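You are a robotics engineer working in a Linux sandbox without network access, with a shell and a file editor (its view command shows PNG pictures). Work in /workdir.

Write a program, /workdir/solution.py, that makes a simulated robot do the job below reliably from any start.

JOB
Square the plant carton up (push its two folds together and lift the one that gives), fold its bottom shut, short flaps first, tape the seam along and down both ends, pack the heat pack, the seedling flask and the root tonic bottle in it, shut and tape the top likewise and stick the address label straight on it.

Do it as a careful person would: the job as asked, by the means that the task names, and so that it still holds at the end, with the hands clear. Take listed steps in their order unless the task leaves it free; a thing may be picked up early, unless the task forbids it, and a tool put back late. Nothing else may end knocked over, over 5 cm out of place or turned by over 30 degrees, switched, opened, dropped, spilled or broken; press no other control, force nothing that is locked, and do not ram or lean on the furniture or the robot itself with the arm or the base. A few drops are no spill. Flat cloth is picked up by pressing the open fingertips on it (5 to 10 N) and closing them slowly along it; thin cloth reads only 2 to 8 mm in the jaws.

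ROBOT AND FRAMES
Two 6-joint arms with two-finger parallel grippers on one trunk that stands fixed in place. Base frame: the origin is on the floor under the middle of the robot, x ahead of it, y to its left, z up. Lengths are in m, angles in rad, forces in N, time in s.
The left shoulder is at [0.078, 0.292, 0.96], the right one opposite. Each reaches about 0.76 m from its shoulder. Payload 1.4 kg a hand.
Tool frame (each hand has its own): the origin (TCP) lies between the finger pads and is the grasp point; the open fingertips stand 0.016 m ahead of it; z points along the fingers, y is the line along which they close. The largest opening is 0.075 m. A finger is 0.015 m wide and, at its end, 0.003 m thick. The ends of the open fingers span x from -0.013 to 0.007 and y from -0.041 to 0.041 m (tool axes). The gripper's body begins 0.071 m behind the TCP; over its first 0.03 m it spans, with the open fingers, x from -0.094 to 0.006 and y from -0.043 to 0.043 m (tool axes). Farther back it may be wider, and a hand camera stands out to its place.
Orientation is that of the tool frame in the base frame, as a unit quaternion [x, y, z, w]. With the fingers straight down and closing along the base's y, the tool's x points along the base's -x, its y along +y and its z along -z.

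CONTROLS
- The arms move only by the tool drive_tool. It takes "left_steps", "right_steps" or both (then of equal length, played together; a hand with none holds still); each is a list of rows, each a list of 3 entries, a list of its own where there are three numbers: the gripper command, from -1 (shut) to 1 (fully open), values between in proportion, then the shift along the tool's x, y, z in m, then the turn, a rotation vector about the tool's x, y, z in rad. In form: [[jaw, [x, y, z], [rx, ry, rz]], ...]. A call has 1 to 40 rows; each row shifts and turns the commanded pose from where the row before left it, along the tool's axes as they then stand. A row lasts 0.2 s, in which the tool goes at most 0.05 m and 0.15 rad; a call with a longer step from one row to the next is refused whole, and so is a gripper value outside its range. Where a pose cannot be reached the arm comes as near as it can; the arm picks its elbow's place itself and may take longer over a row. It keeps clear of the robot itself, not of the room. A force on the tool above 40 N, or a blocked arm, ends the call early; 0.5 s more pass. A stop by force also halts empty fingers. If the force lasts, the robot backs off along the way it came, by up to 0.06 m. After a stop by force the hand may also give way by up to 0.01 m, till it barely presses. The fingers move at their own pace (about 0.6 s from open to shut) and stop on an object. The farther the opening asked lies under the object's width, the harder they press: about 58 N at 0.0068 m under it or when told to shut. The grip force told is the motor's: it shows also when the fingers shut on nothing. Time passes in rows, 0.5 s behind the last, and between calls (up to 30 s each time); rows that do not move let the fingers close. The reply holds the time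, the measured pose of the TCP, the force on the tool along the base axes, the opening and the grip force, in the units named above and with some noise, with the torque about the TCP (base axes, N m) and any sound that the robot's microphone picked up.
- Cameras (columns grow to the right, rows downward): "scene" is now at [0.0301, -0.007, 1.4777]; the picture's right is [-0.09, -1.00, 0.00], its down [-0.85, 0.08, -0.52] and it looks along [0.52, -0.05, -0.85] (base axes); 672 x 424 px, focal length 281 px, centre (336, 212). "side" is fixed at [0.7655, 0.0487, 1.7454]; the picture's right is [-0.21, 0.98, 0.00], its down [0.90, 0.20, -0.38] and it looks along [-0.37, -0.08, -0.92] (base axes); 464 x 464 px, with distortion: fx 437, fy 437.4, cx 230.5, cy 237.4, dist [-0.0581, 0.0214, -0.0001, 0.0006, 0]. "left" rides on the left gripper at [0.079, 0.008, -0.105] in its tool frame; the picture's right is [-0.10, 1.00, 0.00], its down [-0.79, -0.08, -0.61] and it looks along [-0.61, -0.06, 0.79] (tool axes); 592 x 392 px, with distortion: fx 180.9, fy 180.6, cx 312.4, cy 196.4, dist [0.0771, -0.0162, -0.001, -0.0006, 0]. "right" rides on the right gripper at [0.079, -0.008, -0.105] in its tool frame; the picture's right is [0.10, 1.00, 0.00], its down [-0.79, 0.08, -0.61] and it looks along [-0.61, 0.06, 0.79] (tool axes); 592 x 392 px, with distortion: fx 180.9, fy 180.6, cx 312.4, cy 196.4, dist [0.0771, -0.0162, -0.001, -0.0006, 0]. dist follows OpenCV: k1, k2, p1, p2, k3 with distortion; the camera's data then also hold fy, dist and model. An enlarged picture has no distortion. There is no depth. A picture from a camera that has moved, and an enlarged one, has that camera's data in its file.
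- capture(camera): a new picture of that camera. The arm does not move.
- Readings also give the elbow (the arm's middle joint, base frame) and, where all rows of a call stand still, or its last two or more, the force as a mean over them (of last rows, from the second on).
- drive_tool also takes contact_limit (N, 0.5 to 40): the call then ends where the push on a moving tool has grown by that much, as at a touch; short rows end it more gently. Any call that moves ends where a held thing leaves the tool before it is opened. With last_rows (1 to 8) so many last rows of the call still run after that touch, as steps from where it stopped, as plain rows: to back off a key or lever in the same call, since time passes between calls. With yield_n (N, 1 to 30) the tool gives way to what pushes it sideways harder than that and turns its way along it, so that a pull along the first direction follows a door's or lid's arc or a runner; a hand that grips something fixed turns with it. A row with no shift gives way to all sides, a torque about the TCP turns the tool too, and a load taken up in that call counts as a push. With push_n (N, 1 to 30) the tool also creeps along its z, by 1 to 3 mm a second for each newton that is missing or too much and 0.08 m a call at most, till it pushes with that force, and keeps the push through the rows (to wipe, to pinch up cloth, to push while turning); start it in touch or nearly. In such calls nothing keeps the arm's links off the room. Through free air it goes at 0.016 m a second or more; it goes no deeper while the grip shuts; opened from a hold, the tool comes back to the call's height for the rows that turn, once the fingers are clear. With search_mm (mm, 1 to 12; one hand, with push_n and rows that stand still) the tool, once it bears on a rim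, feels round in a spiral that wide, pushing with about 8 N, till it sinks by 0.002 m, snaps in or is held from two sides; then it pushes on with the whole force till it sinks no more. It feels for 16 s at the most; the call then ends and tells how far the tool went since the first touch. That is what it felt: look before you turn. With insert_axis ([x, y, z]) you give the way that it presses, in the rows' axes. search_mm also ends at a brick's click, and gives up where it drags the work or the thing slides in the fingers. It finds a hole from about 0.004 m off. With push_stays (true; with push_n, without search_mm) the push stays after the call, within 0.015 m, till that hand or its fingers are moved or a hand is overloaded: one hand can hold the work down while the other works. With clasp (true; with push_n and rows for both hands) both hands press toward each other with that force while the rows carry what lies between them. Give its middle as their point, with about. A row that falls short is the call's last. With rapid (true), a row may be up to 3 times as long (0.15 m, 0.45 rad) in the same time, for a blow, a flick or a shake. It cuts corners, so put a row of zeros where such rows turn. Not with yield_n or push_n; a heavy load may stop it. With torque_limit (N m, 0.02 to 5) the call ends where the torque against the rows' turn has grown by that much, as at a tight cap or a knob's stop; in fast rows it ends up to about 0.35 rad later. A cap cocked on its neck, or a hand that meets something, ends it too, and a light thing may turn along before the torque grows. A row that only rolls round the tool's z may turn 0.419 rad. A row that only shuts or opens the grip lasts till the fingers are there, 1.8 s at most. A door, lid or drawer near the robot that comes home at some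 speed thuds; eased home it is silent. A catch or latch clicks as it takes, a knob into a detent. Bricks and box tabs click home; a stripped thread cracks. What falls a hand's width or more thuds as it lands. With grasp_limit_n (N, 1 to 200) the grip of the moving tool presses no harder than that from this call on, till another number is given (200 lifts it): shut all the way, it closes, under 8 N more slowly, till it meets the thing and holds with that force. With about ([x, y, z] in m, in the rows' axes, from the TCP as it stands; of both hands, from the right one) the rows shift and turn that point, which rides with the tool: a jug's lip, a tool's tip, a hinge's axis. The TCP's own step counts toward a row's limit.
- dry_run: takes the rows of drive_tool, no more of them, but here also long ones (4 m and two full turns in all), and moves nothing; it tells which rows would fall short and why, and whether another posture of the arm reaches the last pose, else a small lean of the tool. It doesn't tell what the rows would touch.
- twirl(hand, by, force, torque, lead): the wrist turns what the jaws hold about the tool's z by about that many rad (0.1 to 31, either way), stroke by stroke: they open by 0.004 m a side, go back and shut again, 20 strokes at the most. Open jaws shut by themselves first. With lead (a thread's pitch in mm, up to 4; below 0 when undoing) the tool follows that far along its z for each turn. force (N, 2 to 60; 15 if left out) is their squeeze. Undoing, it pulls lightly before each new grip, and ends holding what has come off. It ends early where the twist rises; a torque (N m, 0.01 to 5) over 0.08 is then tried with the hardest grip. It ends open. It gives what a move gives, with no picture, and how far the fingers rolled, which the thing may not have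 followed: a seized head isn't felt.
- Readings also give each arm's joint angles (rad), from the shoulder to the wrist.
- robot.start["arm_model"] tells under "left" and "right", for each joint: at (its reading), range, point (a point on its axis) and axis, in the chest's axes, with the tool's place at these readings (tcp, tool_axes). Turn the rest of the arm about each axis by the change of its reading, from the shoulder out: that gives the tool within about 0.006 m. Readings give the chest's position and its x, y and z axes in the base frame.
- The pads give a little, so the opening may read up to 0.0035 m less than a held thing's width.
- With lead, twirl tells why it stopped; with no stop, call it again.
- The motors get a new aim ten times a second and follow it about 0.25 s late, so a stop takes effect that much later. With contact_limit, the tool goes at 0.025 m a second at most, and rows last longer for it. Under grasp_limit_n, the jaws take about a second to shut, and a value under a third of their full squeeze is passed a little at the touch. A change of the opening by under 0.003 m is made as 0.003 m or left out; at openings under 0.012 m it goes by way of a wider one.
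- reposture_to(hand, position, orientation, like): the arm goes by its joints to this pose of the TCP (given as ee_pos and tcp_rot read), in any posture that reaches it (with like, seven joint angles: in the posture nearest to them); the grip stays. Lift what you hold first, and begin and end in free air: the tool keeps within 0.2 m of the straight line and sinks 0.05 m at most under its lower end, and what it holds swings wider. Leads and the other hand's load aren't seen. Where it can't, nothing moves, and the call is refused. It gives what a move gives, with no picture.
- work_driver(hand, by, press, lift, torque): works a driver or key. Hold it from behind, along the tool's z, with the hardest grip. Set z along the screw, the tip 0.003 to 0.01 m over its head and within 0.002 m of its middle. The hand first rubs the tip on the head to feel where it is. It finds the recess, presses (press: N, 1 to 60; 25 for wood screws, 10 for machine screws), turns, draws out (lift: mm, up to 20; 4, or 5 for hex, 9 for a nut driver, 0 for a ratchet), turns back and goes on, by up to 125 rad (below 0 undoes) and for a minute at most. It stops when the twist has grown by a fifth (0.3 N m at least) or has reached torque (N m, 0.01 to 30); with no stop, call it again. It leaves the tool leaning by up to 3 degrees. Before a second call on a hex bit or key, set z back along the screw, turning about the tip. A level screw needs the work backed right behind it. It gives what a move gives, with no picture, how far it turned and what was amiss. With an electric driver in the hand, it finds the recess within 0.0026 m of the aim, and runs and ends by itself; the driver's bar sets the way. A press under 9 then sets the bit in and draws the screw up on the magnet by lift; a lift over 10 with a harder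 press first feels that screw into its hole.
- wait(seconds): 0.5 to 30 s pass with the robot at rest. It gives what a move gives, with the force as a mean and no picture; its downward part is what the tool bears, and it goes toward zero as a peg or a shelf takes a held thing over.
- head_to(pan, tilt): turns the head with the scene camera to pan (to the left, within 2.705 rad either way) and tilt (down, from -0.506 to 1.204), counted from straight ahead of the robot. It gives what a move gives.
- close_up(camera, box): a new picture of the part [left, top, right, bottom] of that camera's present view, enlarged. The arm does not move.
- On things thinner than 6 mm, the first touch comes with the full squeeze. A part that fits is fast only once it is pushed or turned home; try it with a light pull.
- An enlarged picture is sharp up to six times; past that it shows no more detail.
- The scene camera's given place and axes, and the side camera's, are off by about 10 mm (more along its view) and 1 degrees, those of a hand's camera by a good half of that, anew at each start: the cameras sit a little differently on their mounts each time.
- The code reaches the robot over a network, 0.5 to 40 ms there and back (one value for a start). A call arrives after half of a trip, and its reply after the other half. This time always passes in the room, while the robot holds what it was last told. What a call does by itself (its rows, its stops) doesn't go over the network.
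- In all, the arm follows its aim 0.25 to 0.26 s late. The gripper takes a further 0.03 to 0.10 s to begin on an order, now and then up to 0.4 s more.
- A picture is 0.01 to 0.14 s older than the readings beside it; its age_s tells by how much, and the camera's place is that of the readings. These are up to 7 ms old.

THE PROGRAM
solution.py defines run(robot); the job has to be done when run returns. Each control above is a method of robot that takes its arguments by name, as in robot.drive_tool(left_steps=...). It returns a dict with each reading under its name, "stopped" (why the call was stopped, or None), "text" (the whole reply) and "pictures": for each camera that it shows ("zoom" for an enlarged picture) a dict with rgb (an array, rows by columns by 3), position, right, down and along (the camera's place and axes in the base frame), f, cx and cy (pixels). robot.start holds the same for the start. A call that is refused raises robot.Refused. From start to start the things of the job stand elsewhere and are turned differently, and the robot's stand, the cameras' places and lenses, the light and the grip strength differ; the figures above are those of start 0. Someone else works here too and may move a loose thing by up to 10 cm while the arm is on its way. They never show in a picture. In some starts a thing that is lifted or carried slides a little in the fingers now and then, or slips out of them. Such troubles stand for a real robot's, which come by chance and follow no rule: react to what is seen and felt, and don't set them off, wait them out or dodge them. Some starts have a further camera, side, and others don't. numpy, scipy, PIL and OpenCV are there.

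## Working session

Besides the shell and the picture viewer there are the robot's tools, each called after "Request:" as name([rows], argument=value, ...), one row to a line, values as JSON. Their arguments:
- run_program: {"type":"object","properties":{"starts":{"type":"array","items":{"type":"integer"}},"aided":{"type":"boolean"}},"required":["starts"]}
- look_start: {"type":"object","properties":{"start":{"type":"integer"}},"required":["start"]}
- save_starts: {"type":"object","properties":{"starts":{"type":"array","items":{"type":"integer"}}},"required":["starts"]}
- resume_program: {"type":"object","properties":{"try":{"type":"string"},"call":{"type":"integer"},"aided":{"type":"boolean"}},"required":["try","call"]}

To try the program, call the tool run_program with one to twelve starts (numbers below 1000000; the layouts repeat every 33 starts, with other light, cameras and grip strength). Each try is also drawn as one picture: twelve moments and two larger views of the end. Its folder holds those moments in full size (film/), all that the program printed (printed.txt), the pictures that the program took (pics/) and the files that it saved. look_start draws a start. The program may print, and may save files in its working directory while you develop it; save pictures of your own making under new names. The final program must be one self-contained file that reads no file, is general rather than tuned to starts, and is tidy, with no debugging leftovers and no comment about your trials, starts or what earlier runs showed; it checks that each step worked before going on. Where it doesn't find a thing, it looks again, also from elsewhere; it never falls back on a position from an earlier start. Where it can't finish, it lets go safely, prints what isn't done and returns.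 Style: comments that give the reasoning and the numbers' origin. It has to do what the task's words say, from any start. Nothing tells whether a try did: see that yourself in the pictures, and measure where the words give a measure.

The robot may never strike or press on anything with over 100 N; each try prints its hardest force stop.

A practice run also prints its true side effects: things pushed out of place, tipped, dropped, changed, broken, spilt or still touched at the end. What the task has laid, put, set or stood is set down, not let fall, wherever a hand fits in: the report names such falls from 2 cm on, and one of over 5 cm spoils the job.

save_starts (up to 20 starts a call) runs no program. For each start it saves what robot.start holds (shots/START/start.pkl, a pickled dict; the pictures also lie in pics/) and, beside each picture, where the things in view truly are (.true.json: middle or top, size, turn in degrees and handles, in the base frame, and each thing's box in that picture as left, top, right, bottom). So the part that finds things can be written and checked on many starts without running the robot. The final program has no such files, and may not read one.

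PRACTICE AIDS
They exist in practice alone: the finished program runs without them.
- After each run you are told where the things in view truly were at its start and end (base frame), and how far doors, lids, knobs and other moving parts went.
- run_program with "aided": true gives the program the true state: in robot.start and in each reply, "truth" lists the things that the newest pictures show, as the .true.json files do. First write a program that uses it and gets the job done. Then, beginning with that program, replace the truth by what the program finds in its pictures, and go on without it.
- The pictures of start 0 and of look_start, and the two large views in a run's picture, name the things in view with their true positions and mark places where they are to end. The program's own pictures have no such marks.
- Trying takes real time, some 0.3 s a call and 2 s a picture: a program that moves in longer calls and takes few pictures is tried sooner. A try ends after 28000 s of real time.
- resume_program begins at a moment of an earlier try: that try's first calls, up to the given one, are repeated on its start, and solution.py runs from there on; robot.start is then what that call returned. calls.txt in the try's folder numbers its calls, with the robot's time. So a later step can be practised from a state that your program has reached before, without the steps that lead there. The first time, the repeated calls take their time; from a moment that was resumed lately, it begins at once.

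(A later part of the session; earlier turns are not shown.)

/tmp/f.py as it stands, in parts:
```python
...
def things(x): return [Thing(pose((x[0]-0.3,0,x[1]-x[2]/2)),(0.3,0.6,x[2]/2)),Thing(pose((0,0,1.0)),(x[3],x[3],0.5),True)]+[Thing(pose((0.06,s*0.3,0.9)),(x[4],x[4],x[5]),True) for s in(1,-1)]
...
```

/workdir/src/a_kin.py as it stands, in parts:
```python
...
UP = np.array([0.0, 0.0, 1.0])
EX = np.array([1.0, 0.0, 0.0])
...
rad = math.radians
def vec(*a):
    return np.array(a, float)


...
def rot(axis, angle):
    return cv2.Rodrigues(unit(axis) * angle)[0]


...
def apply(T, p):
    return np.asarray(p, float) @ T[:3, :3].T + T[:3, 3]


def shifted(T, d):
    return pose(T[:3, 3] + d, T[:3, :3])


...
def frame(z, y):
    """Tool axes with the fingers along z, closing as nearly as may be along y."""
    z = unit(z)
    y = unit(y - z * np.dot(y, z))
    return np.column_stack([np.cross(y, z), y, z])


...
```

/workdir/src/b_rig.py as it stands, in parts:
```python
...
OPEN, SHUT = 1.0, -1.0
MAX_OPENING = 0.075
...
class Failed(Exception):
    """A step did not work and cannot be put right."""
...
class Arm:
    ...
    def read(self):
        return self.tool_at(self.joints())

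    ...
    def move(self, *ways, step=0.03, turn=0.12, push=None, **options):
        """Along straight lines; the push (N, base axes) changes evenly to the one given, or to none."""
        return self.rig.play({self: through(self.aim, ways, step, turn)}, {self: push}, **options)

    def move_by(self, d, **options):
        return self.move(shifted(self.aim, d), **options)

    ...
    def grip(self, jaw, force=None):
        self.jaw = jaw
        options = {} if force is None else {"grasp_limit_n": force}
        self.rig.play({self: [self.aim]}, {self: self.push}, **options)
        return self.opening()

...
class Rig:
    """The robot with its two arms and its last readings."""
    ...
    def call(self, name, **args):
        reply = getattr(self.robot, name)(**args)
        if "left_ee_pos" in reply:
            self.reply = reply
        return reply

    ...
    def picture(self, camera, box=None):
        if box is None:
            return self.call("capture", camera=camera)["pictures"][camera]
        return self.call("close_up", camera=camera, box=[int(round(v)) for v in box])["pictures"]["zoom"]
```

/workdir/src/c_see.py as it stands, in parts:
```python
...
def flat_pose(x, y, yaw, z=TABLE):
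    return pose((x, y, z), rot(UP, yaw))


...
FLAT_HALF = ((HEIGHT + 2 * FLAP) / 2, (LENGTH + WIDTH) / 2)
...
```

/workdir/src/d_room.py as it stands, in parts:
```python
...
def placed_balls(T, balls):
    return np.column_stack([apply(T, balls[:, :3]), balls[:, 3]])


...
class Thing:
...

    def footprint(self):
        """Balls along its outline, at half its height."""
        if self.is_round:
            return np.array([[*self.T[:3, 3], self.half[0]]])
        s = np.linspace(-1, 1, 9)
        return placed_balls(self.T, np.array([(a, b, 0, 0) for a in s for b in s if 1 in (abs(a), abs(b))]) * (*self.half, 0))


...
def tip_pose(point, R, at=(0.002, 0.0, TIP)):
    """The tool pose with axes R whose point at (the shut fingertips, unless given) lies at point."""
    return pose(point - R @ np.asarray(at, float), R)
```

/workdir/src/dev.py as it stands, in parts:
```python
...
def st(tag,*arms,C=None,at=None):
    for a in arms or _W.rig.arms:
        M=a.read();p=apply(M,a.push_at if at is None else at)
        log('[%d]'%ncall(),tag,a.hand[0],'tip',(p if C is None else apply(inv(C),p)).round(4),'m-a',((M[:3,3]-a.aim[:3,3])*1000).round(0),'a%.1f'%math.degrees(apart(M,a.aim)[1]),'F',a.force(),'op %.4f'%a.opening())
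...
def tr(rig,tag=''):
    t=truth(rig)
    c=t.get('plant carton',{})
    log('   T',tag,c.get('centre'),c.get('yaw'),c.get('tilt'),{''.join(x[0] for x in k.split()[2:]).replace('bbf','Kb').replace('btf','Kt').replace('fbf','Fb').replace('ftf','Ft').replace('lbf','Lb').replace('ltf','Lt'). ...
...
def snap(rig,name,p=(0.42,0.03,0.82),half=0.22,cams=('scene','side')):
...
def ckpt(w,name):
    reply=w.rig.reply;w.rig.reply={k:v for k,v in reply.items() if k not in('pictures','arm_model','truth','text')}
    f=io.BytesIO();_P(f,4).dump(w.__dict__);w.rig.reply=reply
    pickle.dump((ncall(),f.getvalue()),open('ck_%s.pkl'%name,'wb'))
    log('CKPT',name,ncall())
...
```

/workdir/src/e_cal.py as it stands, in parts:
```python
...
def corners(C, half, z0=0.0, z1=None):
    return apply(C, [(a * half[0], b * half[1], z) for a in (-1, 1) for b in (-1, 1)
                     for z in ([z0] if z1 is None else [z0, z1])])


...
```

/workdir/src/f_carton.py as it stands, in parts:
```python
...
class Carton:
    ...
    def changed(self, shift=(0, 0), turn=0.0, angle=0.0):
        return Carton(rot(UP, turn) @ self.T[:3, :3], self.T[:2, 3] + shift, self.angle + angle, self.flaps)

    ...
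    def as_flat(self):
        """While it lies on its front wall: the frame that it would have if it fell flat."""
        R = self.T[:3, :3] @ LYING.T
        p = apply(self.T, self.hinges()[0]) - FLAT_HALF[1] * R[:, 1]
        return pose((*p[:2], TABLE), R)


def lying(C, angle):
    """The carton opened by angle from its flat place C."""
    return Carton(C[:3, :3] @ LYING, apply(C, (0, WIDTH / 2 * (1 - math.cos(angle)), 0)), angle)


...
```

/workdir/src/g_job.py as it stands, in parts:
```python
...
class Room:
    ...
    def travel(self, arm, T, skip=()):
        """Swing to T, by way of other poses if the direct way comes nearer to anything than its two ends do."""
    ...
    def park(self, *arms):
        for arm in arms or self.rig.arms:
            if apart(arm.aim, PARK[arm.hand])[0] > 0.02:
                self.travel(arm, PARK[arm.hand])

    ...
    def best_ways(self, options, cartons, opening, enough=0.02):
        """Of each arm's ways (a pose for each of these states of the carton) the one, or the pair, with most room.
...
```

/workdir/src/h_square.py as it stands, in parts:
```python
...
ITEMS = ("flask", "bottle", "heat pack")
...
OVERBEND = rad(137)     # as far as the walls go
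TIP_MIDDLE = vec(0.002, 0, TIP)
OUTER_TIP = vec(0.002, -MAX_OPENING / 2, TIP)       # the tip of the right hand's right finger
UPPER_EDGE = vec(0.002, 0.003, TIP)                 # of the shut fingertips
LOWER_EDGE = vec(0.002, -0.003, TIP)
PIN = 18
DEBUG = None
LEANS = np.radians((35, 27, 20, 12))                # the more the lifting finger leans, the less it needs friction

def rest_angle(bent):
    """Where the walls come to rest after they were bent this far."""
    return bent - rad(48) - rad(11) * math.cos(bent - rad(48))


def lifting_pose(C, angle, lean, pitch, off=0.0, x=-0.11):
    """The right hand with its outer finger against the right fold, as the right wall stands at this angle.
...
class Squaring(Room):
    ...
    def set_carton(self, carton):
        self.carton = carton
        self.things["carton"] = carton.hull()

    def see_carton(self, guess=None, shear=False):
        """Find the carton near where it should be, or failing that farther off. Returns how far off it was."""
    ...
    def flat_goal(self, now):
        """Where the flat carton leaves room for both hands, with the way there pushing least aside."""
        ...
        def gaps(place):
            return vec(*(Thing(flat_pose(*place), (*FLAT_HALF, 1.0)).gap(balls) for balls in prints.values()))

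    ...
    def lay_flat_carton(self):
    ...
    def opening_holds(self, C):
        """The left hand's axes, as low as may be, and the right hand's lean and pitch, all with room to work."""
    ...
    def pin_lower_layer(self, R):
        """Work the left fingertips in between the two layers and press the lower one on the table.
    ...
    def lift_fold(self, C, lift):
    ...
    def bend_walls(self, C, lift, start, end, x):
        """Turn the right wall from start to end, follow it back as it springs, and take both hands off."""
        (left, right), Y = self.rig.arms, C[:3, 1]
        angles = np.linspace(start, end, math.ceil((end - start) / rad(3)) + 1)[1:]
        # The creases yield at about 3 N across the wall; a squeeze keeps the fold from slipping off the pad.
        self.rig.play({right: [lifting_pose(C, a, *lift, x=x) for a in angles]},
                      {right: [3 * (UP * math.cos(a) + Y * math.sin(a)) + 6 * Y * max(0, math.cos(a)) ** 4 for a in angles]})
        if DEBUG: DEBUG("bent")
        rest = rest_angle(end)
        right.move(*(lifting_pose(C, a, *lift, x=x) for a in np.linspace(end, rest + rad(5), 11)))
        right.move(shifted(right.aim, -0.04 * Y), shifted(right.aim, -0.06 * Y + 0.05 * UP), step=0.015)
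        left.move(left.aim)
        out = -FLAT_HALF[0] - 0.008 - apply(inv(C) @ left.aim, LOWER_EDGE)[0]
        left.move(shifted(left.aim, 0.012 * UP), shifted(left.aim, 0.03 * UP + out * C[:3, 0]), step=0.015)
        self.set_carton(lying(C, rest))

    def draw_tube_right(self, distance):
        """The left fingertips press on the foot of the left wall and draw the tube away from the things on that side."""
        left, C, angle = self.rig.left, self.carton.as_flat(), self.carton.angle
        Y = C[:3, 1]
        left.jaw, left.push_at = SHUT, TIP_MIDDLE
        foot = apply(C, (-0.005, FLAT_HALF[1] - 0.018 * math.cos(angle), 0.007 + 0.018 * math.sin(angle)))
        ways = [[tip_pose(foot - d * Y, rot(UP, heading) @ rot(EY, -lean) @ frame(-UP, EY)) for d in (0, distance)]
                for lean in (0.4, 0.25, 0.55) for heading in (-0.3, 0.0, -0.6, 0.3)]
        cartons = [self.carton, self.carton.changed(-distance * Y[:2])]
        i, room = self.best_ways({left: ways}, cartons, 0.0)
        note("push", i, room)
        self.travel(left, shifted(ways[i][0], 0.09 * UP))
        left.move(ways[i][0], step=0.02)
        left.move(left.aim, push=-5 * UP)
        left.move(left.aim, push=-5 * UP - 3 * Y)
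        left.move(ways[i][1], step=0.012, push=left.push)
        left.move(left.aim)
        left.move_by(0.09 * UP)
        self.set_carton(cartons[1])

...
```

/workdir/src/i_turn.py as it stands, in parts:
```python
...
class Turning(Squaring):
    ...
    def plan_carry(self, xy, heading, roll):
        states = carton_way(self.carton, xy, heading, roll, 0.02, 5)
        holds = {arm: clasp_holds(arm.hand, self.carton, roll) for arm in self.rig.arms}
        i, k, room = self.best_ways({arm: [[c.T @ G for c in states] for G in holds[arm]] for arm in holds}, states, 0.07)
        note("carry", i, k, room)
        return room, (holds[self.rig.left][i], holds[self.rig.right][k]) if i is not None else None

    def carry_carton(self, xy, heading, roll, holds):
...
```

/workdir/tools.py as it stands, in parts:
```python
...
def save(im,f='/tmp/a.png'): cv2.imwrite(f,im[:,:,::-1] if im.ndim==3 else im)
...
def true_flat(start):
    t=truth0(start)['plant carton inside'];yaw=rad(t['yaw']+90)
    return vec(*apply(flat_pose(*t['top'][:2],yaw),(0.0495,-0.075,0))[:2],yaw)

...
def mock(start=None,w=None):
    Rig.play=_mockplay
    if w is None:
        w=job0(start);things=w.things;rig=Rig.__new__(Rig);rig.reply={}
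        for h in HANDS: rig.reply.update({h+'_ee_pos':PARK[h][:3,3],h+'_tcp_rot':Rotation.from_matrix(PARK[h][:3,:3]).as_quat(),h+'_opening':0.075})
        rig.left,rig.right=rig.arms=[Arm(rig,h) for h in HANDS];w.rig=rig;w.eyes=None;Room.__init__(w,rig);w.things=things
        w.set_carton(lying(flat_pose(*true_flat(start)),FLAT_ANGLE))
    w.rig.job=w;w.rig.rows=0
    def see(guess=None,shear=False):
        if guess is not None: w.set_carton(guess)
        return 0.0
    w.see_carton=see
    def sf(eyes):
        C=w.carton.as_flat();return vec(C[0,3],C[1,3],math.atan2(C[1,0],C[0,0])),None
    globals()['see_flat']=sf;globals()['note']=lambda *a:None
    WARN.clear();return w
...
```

```bash
cd /workdir; cat > exp/e26.py <<'E'
def main(w):
    global DEBUG
    rig,eyes=w.rig,w.eyes
    L,R=rig.arms
    def DEBUG(tag): st(tag)
    room,holds=w.plan_carry((0.47,-0.01),rad(90),0)
    w.carry_carton((0.47,-0.01),rad(90),0,holds)
    w.park();w.see_carton(shear=True);snap(rig,'moved');tr(rig)
    def DEBUG(tag): st(tag);snap(rig,tag,p=(0.45,0,0.88));tr(rig)
    room,holds=w.plan_carry((0.44,0.0),rad(90),rad(90))
    w.carry_carton((0.44,0.0),rad(90),rad(90),holds)
    w.park();w.see_carton(shear=True);snap(rig,'up',p=(0.45,0,0.88));tr(rig)
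    ckpt(w,'up')
E
./mk exp/e26.py 37 square
```

```text
resume try runs/037_start17 call 194
```

Request:
resume_program(try="runs/037_start17", call=194, aided=true)

```text
start 17: the program ran to its end; ended at 435 s after 36 calls; force stops 0; side effects: none; picture: runs/038_start17/film.png
truly, at the start (base frame, m): plant carton middle [0.467, 0.049, 0.742], turned -86.0 degrees; heat pack middle [0.593, 0.217, 0.751], turned 60.0 degrees; plant carton inside top [0.418, 0.046, 0.818], turned -86.0 degrees; seedling flask middle [0.442, 0.234, 0.779], turned 173.0 degrees; root tonic bottle middle [0.711, 0.214, 0.781], turned 143.0 degrees; address label middle [0.585, -0.263, 0.815], turned -128.0 degrees; plant carton back bottom flap middle [0.383, -0.106, 0.751], turned to 0.0 degrees (shut 90.0, open 0.0); plant carton front bottom flap middle [0.374, 0.044, 0.742], turned to 0.0 degrees (shut 90.0, open 0.0); plant carton left bottom flap middle [0.375, 0.079, 0.748], turned to 0.0 degrees (shut 90.0, open 0.0); plant carton back wall middle [0.477, -0.1, 0.751], turned to 178.0 degrees (shut 90.0, open 0.0); plant carton left wall middle [0.465, 0.085, 0.748], turned to 2.0 degrees (shut 90.0, open 0.0); plant carton back top flap middle [0.57, -0.094, 0.751], turned to 0.0 degrees (shut 90.0, open 0.0); plant carton front top flap middle [0.561, 0.055, 0.742], turned to 0.0 degrees (shut 90.0, open 0.0); plant carton left top flap middle [0.555, 0.09, 0.748], turned to 0.0 degrees (shut 90.0, open 0.0); green tape gun middle [0.517, 0.37, 0.769], turned 1.0 degrees
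truly, at the end (base frame, m): plant carton middle [0.479, 0.119, 0.755], turned -93.0 degrees; heat pack middle [0.59, 0.257, 0.751], turned 60.0 degrees; plant carton inside top [0.43, 0.114, 0.832], turned -93.0 degrees; seedling flask middle [0.408, 0.285, 0.766], turned -141.0 degrees; root tonic bottle middle [0.711, 0.214, 0.781], turned 143.0 degrees; address label middle [0.585, -0.263, 0.815], turned -128.0 degrees; pot deck middle [0.518, -0.595, 0.754], turned -2.0 degrees; parts block middle [0.408, -0.82, 0.748], turned -90.0 degrees; level float middle [0.408, -0.863, 0.789], turned -90.0 degrees; green tape gun middle [0.517, 0.37, 0.769], turned 0.0 degrees; plant carton left bottom flap middle [0.392, 0.169, 0.809], turned to 0.3 degrees (shut 90.0, open 0.0)
truly, parts that move: plant carton back bottom flap turns from 90 (shut) to 0 (open) degrees: 0 at the start, -1.2 to 0 on the way, -1.1 at the end; plant carton front bottom flap turns from 90 (shut) to 0 (open) degrees: 0 at the start, 0 to 0.2 on the way, 0 at the end; plant carton left bottom flap turns from 90 (shut) to 0 (open) degrees: 0 at the start, 0 to 0.4 on the way, 0.3 at the end; plant carton back wall turns from 90 (shut) to 0 (open) degrees: 178 at the start, 45 to 178 on the way, 143.9 at the end; plant carton left wall turns from 90 (shut) to 0 (open) degrees: 2 at the start, 2 to 135 on the way, 36.1 at the end; plant carton back top flap turns from 90 (shut) to 0 (open) degrees: 0 at the start, -1.6 to 0 on the way, -1.1 at the end; plant carton front top flap turns from 90 (shut) to 0 (open) degrees: 0 at the start, 0 to 1 on the way, 1 at the end; plant carton left top flap turns from 90 (shut) to 0 (open) degrees: 0 at the start, -0.1 to 4.6 on the way, -0.1 at the end
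EXC ,0,0.88));tr(rig)
             ~~~~~~~~~~~~^^^^^^^^^^^^
  File "solution.py", line 1111, in see_carton
    raise Failed("the carton is not to be seen")
<run_path>.Failed: the carton is not to be seen
```

```bash
cd /workdir; R=$(./last); cut -c1-190 $R/log.txt; ./mont 2 600 $R/s_*.png
```

```text
[194] carry 18 3 0.02
[199] clasped l tip [0.5091 0.1764 0.848 ] m-a [ 5. -4.  4.] a1.0 F [-4.5  6.3  0.5] op 0.0700
[199] clasped r tip [ 0.5415 -0.042   0.8335] m-a [ -6.   1. -10.] a1.3 F [ 2.2 -6.8 -1.9] op 0.0700
[200] mid l tip [0.4862 0.1232 0.8718] m-a [ -1. -18.   8.] a3.7 F [ 9.1  2.6 -0.7] op 0.0700
[200] mid r tip [ 0.4963 -0.0674  0.854 ] m-a [-12.  16. -10.] a3.6 F [ 8.8  0.9 -3. ] op 0.0700
[201] turned l tip [0.4661 0.083  0.8729] m-a [ -4. -20.   9.] a4.1 F [-1.1  1.9 -0.4] op 0.0700
[201] turned r tip [ 0.4594 -0.1103  0.8569] m-a [-10.  13.  -7.] a3.5 F [ 8.   0.  -3.5] op 0.0700
[207] carton False [0.4837 0.0166 0.811 ] 64.09921861417313 fill 0.955 off 0.0641
[208] carton True [0.4837 0.0159 0.811 ] 64.09921861417313 fill 0.953 off 0.0635
   T  [0.475, 0.048, 0.742] -89.0 0 {}
[210] carry 17 4 -0.0019793863798645717
[215] clasped l tip [0.4825 0.1121 0.839 ] m-a [ -8. -17.   3.] a2.9 F [1.5 1.4 1.7] op 0.0700
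[215] clasped r tip [ 0.4575 -0.0821  0.8138] m-a [-7. 15.  2.] a4.6 F [-0.8 -0.7  2.9] op 0.0700
   T  [0.477, 0.118, 0.755] -92.0 6 {'Kb': -1.1, 'bw': 165.8, 'Fb': 0.0, 'Ft': 1.0, 'Lb': 0.3, 'Lt': -0.1, 'lw': 14.2, 'Rb': -2.7, 'Rt': 1.1, 'rw': 14.2}
[218] mid l tip [0.4758 0.1023 0.9286] m-a [ -9. -19.   8.] a3.9 F [-5.7  0.  -0.3] op 0.0700
[218] mid r tip [ 0.4369 -0.088   0.9272] m-a [-11.  17.   3.] a5.4 F [-6.2 -0.9 -0.5] op 0.0700
   T  [0.479, 0.119, 0.755] -93.0 6 {'Kb': -1.1, 'Kt': -1.1, 'bw': 143.8, 'Fb': 0.0, 'Lb': 0.3, 'Lt': -0.1, 'lw': 36.2, 'Rb': -4.3, 'Rt': 1.1, 'rw': 36.2}
[221] turned l tip [0.4613 0.0955 0.8909] m-a [ -4. -18.   9.] a2.5 F [-7.1  0.   1.1] op 0.0700
[221] turned r tip [ 0.4366 -0.0961  0.9167] m-a [-3. 17.  5.] a4.1 F [-7.3  1.6 -1. ] op 0.0700
   T  [0.479, 0.119, 0.755] -93.0 6 {'Kb': -1.1, 'Kt': -1.1, 'bw': 143.8, 'Fb': 0.0, 'Ft': 1.0, 'Lb': 0.3, 'Lt': -0.1, 'lw': 36.2, 'Rb': -4.3, 'rw': 36.2}
[229] carton False [0.4056 0.0336 0.871 ] 43.68759716263756 fill 0.838 off 0.0696
[230] carton True [0.405  0.0325 0.871 ] 44.76189302850785 fill 0.837 off 0.0751
Traceback (most recent call last):
  File "solution.py", line 1459, in run
    try: main(w)
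         ~~~~^^^
  File "solution.py", line 1492, in main
    w.park();w.see_carton(shear=True);snap(rig,'up',p=(0.45,0,0.88));tr(rig)
             ~~~~~~~~~~~~^^^^^^^^^^^^
  File "solution.py", line 1111, in see_carton
    raise Failed("the carton is not to be seen")
<run_path>.Failed: the carton is not to be seen
```

View /tmp/a.png

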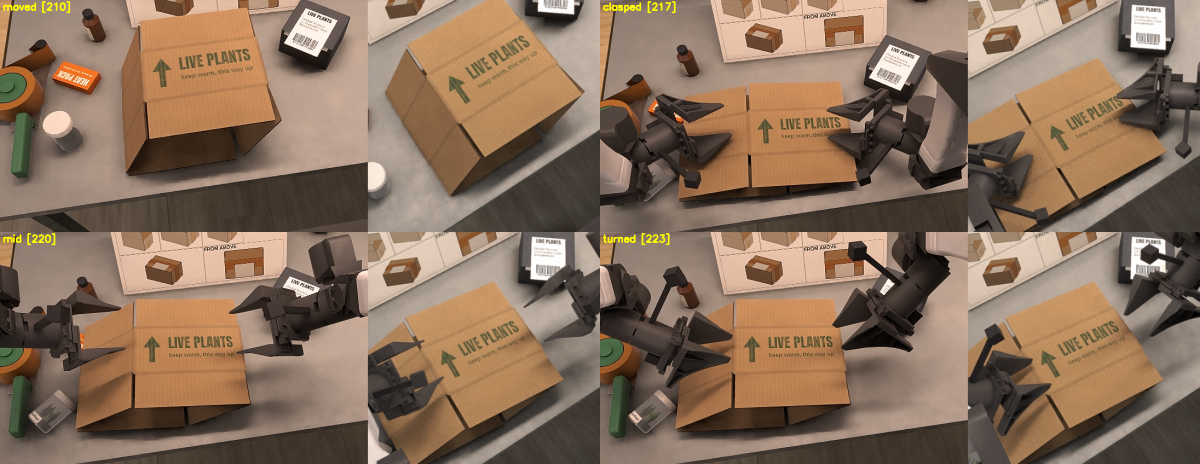

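```bash
cd /workdir
cat > /tmp/lay.py <<'E'
exec(open('/workdir/tools.py').read())
note=lambda *a:None
S=330;ims=[]
def px(p): p=np.asarray(p);return np.stack([(0.55-p[...,1])*250,(0.80-p[...,0])*250],-1).round().astype(np.int32)
def poly(im,P,c): cv2.polylines(im,[cv2.convexHull(px(P))],True,c,1)
for s in range(33):
    w=mock(s);im=np.full((140,250,3),255,np.uint8);now=true_flat(s);goal=w.flat_goal(now)
    poly(im,corners(flat_pose(*now),FLAT_HALF),(190,190,190));poly(im,corners(flat_pose(*goal),FLAT_HALF),(200,120,0))
    for k,t in w.things.items():
        if k in('carton','label'): continue
        c={'gun':(0,150,0),'feeder':(0,0,0),'flask':(0,0,255),'bottle':(120,60,0),'heat pack':(255,0,0)}[k]
        if t.is_round: cv2.circle(im,tuple(map(int,px(t.T[:3,3]))),int(t.half[0]*250),c,-1)
        else: poly(im,t.footprint()[:,:3],c)
    cv2.putText(im,str(s),(2,12),0,0.45,(0,0,0),1);im[-1]=0;im[:,-1]=0;im[int(0.8*250-0.5*250),::4]=150;im[::4,int(.55*250)]=150;ims.append(im)
ims+=[ims[0]*0]*3
save(np.vstack([np.hstack(ims[i:i+6]) for i in range(0,36,6)]))
E
python3 /tmp/lay.py; cat exp/m1.py
```

```text
exec(open('tools.py').read())
import time
for s in map(int,sys.argv[1:]) if sys.argv[1:] else range(33):
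    w=mock(s);t=time.time()
    try:
        w.lay_flat_carton();C=w.carton.as_flat();RL,lift=w.opening_holds(C);w.pin_lower_layer(RL);w.lift_fold(C,lift)
        for a,b,sh in ((0,80,0),(80,90,0.08),(90,135,0),(135,50,0)): C=w.bend_walls(C,lift,rad(a),rad(b),sh)
        z=RL[:,2];print(s,'pitch %.0f hd %.1f'%(math.degrees(math.asin(-z[2])),math.atan2(z[1],z[0])),np.round(lift,2),'%.1fs'%(time.time()-t),warns())
    except Failed as e: print(s,'FAILED',e,traceback.format_exc().split('\n')[-8:-5:2],warns())
```

View /tmp/a.png

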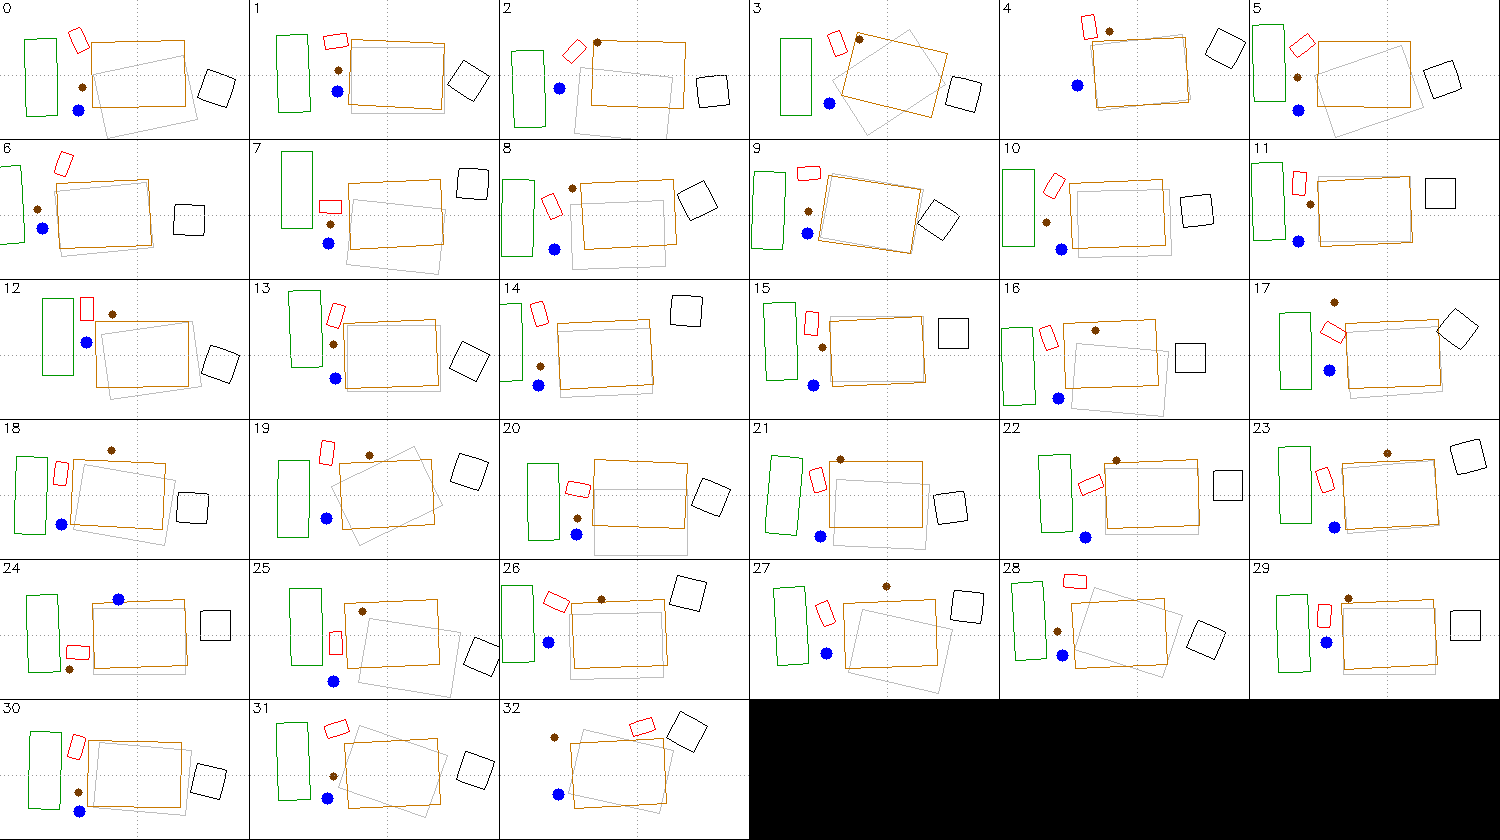

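```bash
cd /workdir; python3 - <<'E'
p='src/h_square.py';s=open(p).read()
i=s.index('    def draw_tube_right')
s=s[:i]+'''    def tube_gap(self, angle, shift, names):
        """The room between these things and the tube, if its walls stood at angle and it lay by shift to the right."""
        C = self.carton.as_flat()
        tube = lying(shifted(C, -shift * C[:3, 1]), angle)
        return min((tube.gaps(self.things[name].rim()).min() for name in names if name in self.things), default=1.0)

    def push_tube_right(self):
        """Make room for the left wall to swing out, as far as the feeder allows."""
        left, C, angle = self.rig.left, self.carton.as_flat(), self.carton.angle
        Y, distance = C[:3, 1], 0.0
        while (distance < 0.13 and self.tube_gap(angle - rad(10), distance + 0.005, ["feeder"]) > 0.005
               and (self.tube_gap(OVERBEND, distance, ITEMS + ("gun",)) < 0.02 or C[1, 3] + 0.075 - distance > 0.02)):
            distance += 0.005
        if distance < 0.015:
            return
        left.jaw, left.push_at = OPEN, TIP_MIDDLE
        ways = [[tip_pose(apply(C, (0, FLAT_HALF[1] + 0.008 - z / math.tan(angle), z)) - d * Y,
                          C[:3, :3] @ rot(EX, -lean) @ frame(-UP, side * EX)) for d in (0, distance)]
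                for z in (0.05, 0.07, 0.09, 0.11) for lean in (0.35, 0.6, 0.85, 0.15) for side in (1, -1)]
        cartons = [self.carton, self.carton.changed(-distance * Y[:2])]
        i, room = self.best_ways({left: ways}, cartons, MAX_OPENING)
        note("push", distance, i, room)
        self.travel(left, shifted(ways[i][0], 0.05 * UP + 0.02 * Y))
        left.move(shifted(ways[i][0], 0.012 * Y), ways[i][1], step=0.012)
        left.move_by(0.02 * Y + 0.05 * UP)
        self.set_carton(cartons[1])

    def overbend(self, R, lift):
        """Pin the floor of the half-open tube and bend the walls on past square, as far as they spring back."""
        (left, right), C, angle = self.rig.arms, self.carton.as_flat(), self.carton.angle
        end = OVERBEND
        while end > rad(105) and self.tube_gap(end, 0.0, ITEMS + ("gun",)) < 0.002:
            end -= rad(2)
        note("overbend", math.degrees(end))
        left.jaw, left.push_at, right.push_at = SHUT, LOWER_EDGE, OUTER_TIP
        outside, inside = (tip_pose(apply(C, (x, 0.07, 0.018)), R, LOWER_EDGE) for x in (-0.14, -0.10))
        beside = shifted(lifting_pose(C, angle, *lift, x=0.0), -0.02 * C[:3, 1])
        self.travel(right, shifted(beside, 0.04 * UP - 0.02 * C[:3, 1]))
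        self.travel(left, shifted(outside, 0.02 * UP))
        left.move(outside, inside, shifted(inside, -0.014 * UP), step=0.015)
        left.move(left.aim, push=-14 * UP)
        right.move(beside, step=0.015)
        self.bend_walls(C, lift, angle, end, 0.0)

    def square_up(self):
        for _ in range(5):
            if self.carton.angle > rad(25):
                break
            self.lay_flat_carton()
            R, lift = self.opening_holds(self.carton.as_flat())
            if self.pin_lower_layer(R):
                self.see_carton()
                self.lift_fold(self.carton.as_flat(), lift)
                self.bend_walls(self.carton.as_flat(), lift, 0.0, rad(97), -0.11)
            self.park(self.rig.right, self.rig.left)
            self.see_carton(shear=True)
        else:
            raise Failed("the carton does not open")
        for _ in range(5):
            self.push_tube_right()
            self.park()
            self.see_carton(shear=True)
            if self.carton.angle > rad(86):
                return
            self.overbend(R, lift)
            self.park(self.rig.right, self.rig.left)
            self.see_carton(shear=True)
        raise Failed("the carton does not stay square")
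'''
s=s.replace('''        if DEBUG: DEBUG("bent")
''','''        self.rig.call("wait", seconds=SET_TIME)
        if DEBUG: DEBUG("bent")
''').replace('''PIN = 18
''','''PIN = 18
SET_TIME = 6            # s that a crease is held bent, for it takes its set slowly
''').replace("return bent - rad(48) - rad(11) * math.cos(bent - rad(48))","return bent - rad(44) - rad(11) * math.cos(bent - rad(44))")
open(p,'w').write(s)
p='src/d_room.py';s=open(p).read()
s=s.replace('''    def footprint(self):''','''    def rim(self):
        """Points round its upper edge."""
        if self.is_round:
            return placed_balls(self.T, np.array([(math.cos(a), math.sin(a), 1, 0) for a in np.arange(16) * math.pi / 8]) * (*self.half, 0))
        return self.footprint() + vec(0, 0, self.half[2], 0)

    def footprint(self):''')
open(p,'w').write(s)
p='tools.py';s=open(p).read()
s=s.replace("    Rig.play=_mockplay\n","    Rig.play=_mockplay;Rig.call=lambda *a,**k:None\n")
open(p,'w').write(s)
E
cat > exp/e27.py <<'E'
def main(w):
    global DEBUG
    rig,eyes=w.rig,w.eyes
    L,R=rig.arms
    def DEBUG(tag): rig.picture('scene');tr(rig,tag)
    w.square_up();snap(rig,'square');tr(rig)
    ckpt(w,'square')
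    def DEBUG(tag): st(tag);snap(rig,tag,p=(0.45,0,0.88));tr(rig)
    room,holds=w.plan_carry((0.44,0.0),rad(90),rad(90))
    w.carry_carton((0.44,0.0),rad(90),rad(90),holds)
    w.park();w.see_carton(shear=True);snap(rig,'up',p=(0.45,0,0.88));tr(rig)
    ckpt(w,'up')
E
./mk exp/e27.py 30 laid
```

```text
resume try runs/030_start17 call 60
```

Request:
resume_program(try="runs/030_start17", call=60, aided=true)

```text
start 17: the program ran to its end; ended at 447 s after 139 calls; force stops 0; side effects: none; picture: runs/039_start17/film.png
truly, at the start (base frame, m): plant carton middle [0.467, 0.049, 0.742], turned -86.0 degrees; heat pack middle [0.593, 0.217, 0.751], turned 60.0 degrees; plant carton inside top [0.418, 0.046, 0.818], turned -86.0 degrees; seedling flask middle [0.442, 0.234, 0.779], turned 173.0 degrees; root tonic bottle middle [0.711, 0.214, 0.781], turned 143.0 degrees; address label middle [0.585, -0.263, 0.815], turned -128.0 degrees; plant carton back bottom flap middle [0.383, -0.106, 0.751], turned to 0.0 degrees (shut 90.0, open 0.0); plant carton front bottom flap middle [0.374, 0.044, 0.742], turned to 0.0 degrees (shut 90.0, open 0.0); plant carton left bottom flap middle [0.375, 0.079, 0.748], turned to 0.0 degrees (shut 90.0, open 0.0); plant carton back wall middle [0.477, -0.1, 0.751], turned to 178.0 degrees (shut 90.0, open 0.0); plant carton left wall middle [0.465, 0.085, 0.748], turned to 2.0 degrees (shut 90.0, open 0.0); plant carton back top flap middle [0.57, -0.094, 0.751], turned to 0.0 degrees (shut 90.0, open 0.0); plant carton front top flap middle [0.561, 0.055, 0.742], turned to 0.0 degrees (shut 90.0, open 0.0); plant carton left top flap middle [0.555, 0.09, 0.748], turned to 0.0 degrees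 (shut 90.0, open 0.0); green tape gun middle [0.517, 0.37, 0.769], turned 1.0 degrees
truly, at the end (base frame, m): plant carton middle [0.507, -0.001, 0.742], turned -87.0 degrees; heat pack middle [0.593, 0.226, 0.751], turned 62.0 degrees; plant carton inside top [0.457, -0.003, 0.819], turned -87.0 degrees; seedling flask middle [0.442, 0.234, 0.779], turned 173.0 degrees; root tonic bottle middle [0.711, 0.214, 0.781], turned 143.0 degrees; address label middle [0.585, -0.263, 0.815], turned -128.0 degrees; pot deck middle [0.518, -0.595, 0.754], turned -2.0 degrees; parts block middle [0.408, -0.82, 0.748], turned -90.0 degrees; green tape gun middle [0.517, 0.37, 0.769], turned 1.0 degrees; level float middle [0.408, -0.863, 0.789], turned -90.0 degrees
truly, parts that move: plant carton back bottom flap turns from 90 (shut) to 0 (open) degrees: 0 at the start, -6.4 to 0.5 on the way, -1.2 at the end; plant carton front bottom flap turns from 90 (shut) to 0 (open) degrees: 0 at the start, -0.1 to 0 on the way, -0 at the end; plant carton left bottom flap turns from 90 (shut) to 0 (open) degrees: 0 at the start, 0 to 0.4 on the way, 0.4 at the end; plant carton back wall turns from 90 (shut) to 0 (open) degrees: 178 at the start, 45 to 178 on the way, 87.3 at the end; plant carton left wall turns from 90 (shut) to 0 (open) degrees: 2 at the start, 2 to 135 on the way, 92.7 at the end; plant carton back top flap turns from 90 (shut) to 0 (open) degrees: 0 at the start, 0 to 0 on the way, 0 at the end; plant carton front top flap turns from 90 (shut) to 0 (open) degrees: 0 at the start, 0 to 0.2 on the way, 0.2 at the end; plant carton left top flap turns from 90 (shut) to 0 (open) degrees: 0 at the start, 0 to 0 on the way, 0 at the end
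EXC _up();snap(rig,'square');tr(rig)
    ~~~~~~~~~~~^^
  File "solution.py", line 1338, in square_up
    raise Failed("the carton does not stay square")
<run_path>.Failed: the carton does not stay square
```

```bash
cd /workdir; R=$(./last); cut -c1-170 $R/log.txt; ./mont 2 600 $R/s_*.png
```

```text
[62] flat [ 0.5065 -0.0173  0.0483] [ 0.5065 -0.0173  0.0483]
[65] carton False [ 0.5059 -0.0166  0.7461] 2.0 fill 0.967 off 0.0006
[80] entered [-0.115  -0.002   0.0085] slid [0.0024 0.0016 0.    ]
[81] pinned [-0.1217 -0.0027 -0.0006]
[84] carton False [ 0.5115 -0.0141  0.7461] 2.0 fill 0.967 off 0.0103
   T bent [0.503, 0.058, 0.742] -89.0 0 {'Kb': -1.3, 'Kt': 0.0, 'bw': 83.3, 'Fb': -0.0, 'Ft': 0.0, 'Lb': 0.4, 'Lt': 0.0, 'lw': 96.7, 'Rb': 5.0}
[99] carton False [0.5116 0.0102 0.7988] 47.45433061119776 fill 0.958 off 0.0034
[99] push 0.035 0 0.02
[104] carton False [ 0.5145 -0.0163  0.7883] 36.71137195249483 fill 0.961 off 0.0213
[104] overbend 108.99999999999996
   T bent [0.505, 0.041, 0.742] -89.0 0 {'Kb': -1.2, 'Kt': 0.0, 'bw': 69.2, 'Fb': -0.0, 'Ft': 0.0, 'Lb': 0.4, 'lw': 110.8, 'Rb': -7.2, 'Rt': -0.0, 'rw': 110.8}
[119] carton False [0.514  0.0067 0.8091] 61.0673963647658 fill 0.959 off 0.0010
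[119] push 0.05499999999999999 2 0.02
[124] carton False [ 0.5153 -0.0464  0.8033] 52.83112805976021 fill 0.961 off 0.0129
[124] overbend 137.0
   T bent [0.506, -0.002, 0.742] -88.0 0 {'Kb': -1.2, 'Kt': 0.0, 'bw': 45.0, 'Fb': -0.0, 'Ft': 0.2, 'Lb': 0.4, 'lw': 135.0, 'Rb': -12.0, 'Rt': -0.0, 'rw': 135.0}
[139] carton False [0.514  0.0021 0.8185] 91.06900516497504 fill 0.951 off 0.0054
[139] push 0.015 27 0.02
[144] carton False [ 0.5153 -0.0079  0.818 ] 83.19083548192621 fill 0.950 off 0.0160
[144] overbend 137.0
   T bent [0.506, -0.002, 0.742] -88.0 0 {'Kb': -1.2, 'Kt': 0.0, 'bw': 45.0, 'Fb': -0.0, 'Ft': 0.2, 'Lb': 0.4, 'lw': 135.0, 'Rb': -14.0, 'Rt': -0.0, 'rw': 135.0}
[159] carton False [0.5148 0.0044 0.8184] 92.50139965280209 fill 0.950 off 0.0027
[159] push 0.015 27 0.02
[164] carton False [ 0.515  -0.0049  0.8182] 84.98132859171002 fill 0.951 off 0.0155
[164] overbend 137.0
   T bent [0.506, -0.001, 0.742] -87.0 0 {'Kb': -1.2, 'Kt': 0.0, 'bw': 45.0, 'Fb': -0.0, 'Ft': 0.2, 'Lb': 0.4, 'lw': 135.0, 'Rb': -11.1, 'Rt': -0.0, 'rw': 135.0}
[179] carton False [0.5153 0.0057 0.8184] 92.14330103084534 fill 0.949 off 0.0039
[179] push 0.015 27 0.02
[184] carton False [ 0.5158 -0.0043  0.8182] 84.98132859171004 fill 0.950 off 0.0150
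[184] overbend 137.0
   T bent [0.507, -0.001, 0.742] -87.0 0 {'Kb': -1.2, 'Kt': 0.0, 'bw': 45.0, 'Fb': -0.0, 'Ft': 0.2, 'Lb': 0.4, 'lw': 135.0, 'Rb': -12.5, 'Rt': -0.0, 'rw': 135.0}
[199] carton False [0.5155 0.0058 0.8184] 92.14330103084534 fill 0.949 off 0.0036
Traceback (most recent call last):
  File "solution.py", line 1503, in run
    try: main(w)
         ~~~~^^^
  File "solution.py", line 1530, in main
    w.square_up();snap(rig,'square');tr(rig)
    ~~~~~~~~~~~^^
  File "solution.py", line 1338, in square_up
    raise Failed("the carton does not stay square")
<run_path>.Failed: the carton does not stay square
[ WARN:0@0.011] global loadsave.cpp:275 findDecoder imread_('/workdir/runs/039_start17/s_*.png'): can't open/read file: check file path/integrity
Traceback (most recent call last):
  File "/workdir/./mont", line 6, in <module>
    im=cv2.imread(f);im=cv2.resize(im,(W,im.shape[0]*W//im.shape[1]),interpolation=cv2.INTER_AREA)
                                         ^^^^^^^^
AttributeError: 'NoneType' object has no attribute 'shape'
```

View /tmp/a.png

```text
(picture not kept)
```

```bash
cd /workdir; python3 - <<'E'
p='src/h_square.py';s=open(p).read()
s=s.replace('''            self.see_carton(shear=True)
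            if self.carton.angle > rad(86):
                return
            self.overbend(R, lift)
            self.park(self.rig.right, self.rig.left)
            self.see_carton(shear=True)
''','''            self.see_carton(shear=True)
            self.overbend(R, lift)
            self.park(self.rig.right, self.rig.left)
            self.see_carton(shear=True)
            if self.carton.angle > rad(86):
                return
''')
s=s.replace('''        left.jaw, left.push_at, right.push_at = SHUT, LOWER_EDGE, OUTER_TIP
        outside, inside = (tip_pose(apply(C, (x, 0.07, 0.018)), R, LOWER_EDGE) for x in (-0.14, -0.10))''','''        left.jaw, left.push_at, right.push_at = SHUT, UPPER_EDGE, OUTER_TIP
        R = R @ rot(UP, math.pi)            # the fingers' broad side now faces away from the wall that swings over
        outside, inside = (tip_pose(apply(C, (x, 0.045, 0.018)), R, UPPER_EDGE) for x in (-0.14, -0.10))''')
open(p,'w').write(s)
E
./mk exp/e27.py 30 laid
```

```text
resume try runs/030_start17 call 60
```

Request:
resume_program(try="runs/030_start17", call=60, aided=true)

```text
start 17: the program ran to its end; ended at 224 s after 62 calls; force stops 0; side effects: none; picture: runs/040_start17/film.png
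truly, at the start (base frame, m): plant carton middle [0.467, 0.049, 0.742], turned -86.0 degrees; heat pack middle [0.593, 0.217, 0.751], turned 60.0 degrees; plant carton inside top [0.418, 0.046, 0.818], turned -86.0 degrees; seedling flask middle [0.442, 0.234, 0.779], turned 173.0 degrees; root tonic bottle middle [0.711, 0.214, 0.781], turned 143.0 degrees; address label middle [0.585, -0.263, 0.815], turned -128.0 degrees; plant carton back bottom flap middle [0.383, -0.106, 0.751], turned to 0.0 degrees (shut 90.0, open 0.0); plant carton front bottom flap middle [0.374, 0.044, 0.742], turned to 0.0 degrees (shut 90.0, open 0.0); plant carton left bottom flap middle [0.375, 0.079, 0.748], turned to 0.0 degrees (shut 90.0, open 0.0); plant carton back wall middle [0.477, -0.1, 0.751], turned to 178.0 degrees (shut 90.0, open 0.0); plant carton left wall middle [0.465, 0.085, 0.748], turned to 2.0 degrees (shut 90.0, open 0.0); plant carton back top flap middle [0.57, -0.094, 0.751], turned to 0.0 degrees (shut 90.0, open 0.0); plant carton front top flap middle [0.561, 0.055, 0.742], turned to 0.0 degrees (shut 90.0, open 0.0); plant carton left top flap middle [0.555, 0.09, 0.748], turned to 0.0 degrees (shut 90.0, open 0.0); green tape gun middle [0.517, 0.37, 0.769], turned 1.0 degrees
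truly, at the end (base frame, m): plant carton middle [0.537, 0.067, 0.742], turned -94.0 degrees; heat pack middle [0.593, 0.226, 0.751], turned 62.0 degrees; plant carton inside top [0.487, 0.07, 0.818], turned -94.0 degrees; seedling flask middle [0.442, 0.234, 0.779], turned 173.0 degrees; root tonic bottle middle [0.711, 0.214, 0.781], turned 143.0 degrees; address label middle [0.585, -0.263, 0.815], turned -128.0 degrees; plant carton front bottom flap middle [0.443, 0.073, 0.742], turned to 0.4 degrees (shut 90.0, open 0.0); plant carton back bottom flap middle [0.434, -0.067, 0.799], turned to 1.2 degrees (shut 90.0, open 0.0); plant carton left bottom flap middle [0.45, 0.113, 0.772], turned to 0.2 degrees (shut 90.0, open 0.0); plant carton right bottom flap middle [0.435, -0.108, 0.769], turned to -0.5 degrees (shut 90.0, open 0.0); plant carton back wall middle [0.528, -0.073, 0.8], turned to 158.9 degrees (shut 90.0, open 0.0); plant carton left wall middle [0.54, 0.107, 0.773], turned to 21.1 degrees (shut 90.0, open 0.0); plant carton front top flap middle [0.631, 0.06, 0.742], turned to 0.1 degrees (shut 90.0, open 0.0); plant carton back top flap middle [0.621, -0.079, 0.8], turned to -0.0 degrees (shut 90.0, open 0.0); plant carton left top flap middle [0.629, 0.101, 0.772], turned to 0.0 degrees (shut 90.0, open 0.0); pot deck middle [0.518, -0.595, 0.754], turned -2.0 degrees
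truly, parts that move: plant carton back bottom flap turns from 90 (shut) to 0 (open) degrees: 0 at the start, -6.2 to 1.2 on the way, 1.2 at the end; plant carton front bottom flap turns from 90 (shut) to 0 (open) degrees: 0 at the start, -0.1 to 0.5 on the way, 0.4 at the end; plant carton left bottom flap turns from 90 (shut) to 0 (open) degrees: 0 at the start, 0 to 0.4 on the way, 0.2 at the end; plant carton back wall turns from 90 (shut) to 0 (open) degrees: 178 at the start, 83.6 to 178 on the way, 158.9 at the end; plant carton left wall turns from 90 (shut) to 0 (open) degrees: 2 at the start, 2 to 96.4 on the way, 21.1 at the end; plant carton back top flap turns from 90 (shut) to 0 (open) degrees: 0 at the start, 0 to 0 on the way, -0 at the end; plant carton front top flap turns from 90 (shut) to 0 (open) degrees: 0 at the start, 0 to 0.1 on the way, 0.1 at the end; plant carton left top flap turns from 90 (shut) to 0 (open) degrees: 0 at the start, 0 to 0 on the way, 0 at the end
EXC rm.hand])
    ~~~~~~~~~~~^^^^^^^^^^^^^^^^^^^^^
  File "solution.py", line 1016, in travel
    raise Failed("the %s arm finds no free way" % arm.hand)
<run_path>.Failed: the left arm finds no free way
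```

```bash
cd /workdir; R=$(./last); tail -n +13 $R/log.txt | cut -c1-170 ; ./mont 2 600 $R/s_*.png
```

```text
  File "solution.py", line 1504, in run
    try: main(w)
         ~~~~^^^
  File "solution.py", line 1531, in main
    w.square_up();snap(rig,'square');tr(rig)
    ~~~~~~~~~~~^^
  File "solution.py", line 1335, in square_up
    self.park(self.rig.right, self.rig.left)
    ~~~~~~~~~^^^^^^^^^^^^^^^^^^^^^^^^^^^^^^^
  File "solution.py", line 1024, in park
    self.travel(arm, PARK[arm.hand])
    ~~~~~~~~~~~^^^^^^^^^^^^^^^^^^^^^
  File "solution.py", line 1016, in travel
    raise Failed("the %s arm finds no free way" % arm.hand)
<run_path>.Failed: the left arm finds no free way
[ WARN:0@0.015] global loadsave.cpp:275 findDecoder imread_('/workdir/runs/040_start17/s_*.png'): can't open/read file: check file path/integrity
Traceback (most recent call last):
  File "/workdir/./mont", line 6, in <module>
    im=cv2.imread(f);im=cv2.resize(im,(W,im.shape[0]*W//im.shape[1]),interpolation=cv2.INTER_AREA)
                                         ^^^^^^^^
AttributeError: 'NoneType' object has no attribute 'shape'
```

View /tmp/a.png

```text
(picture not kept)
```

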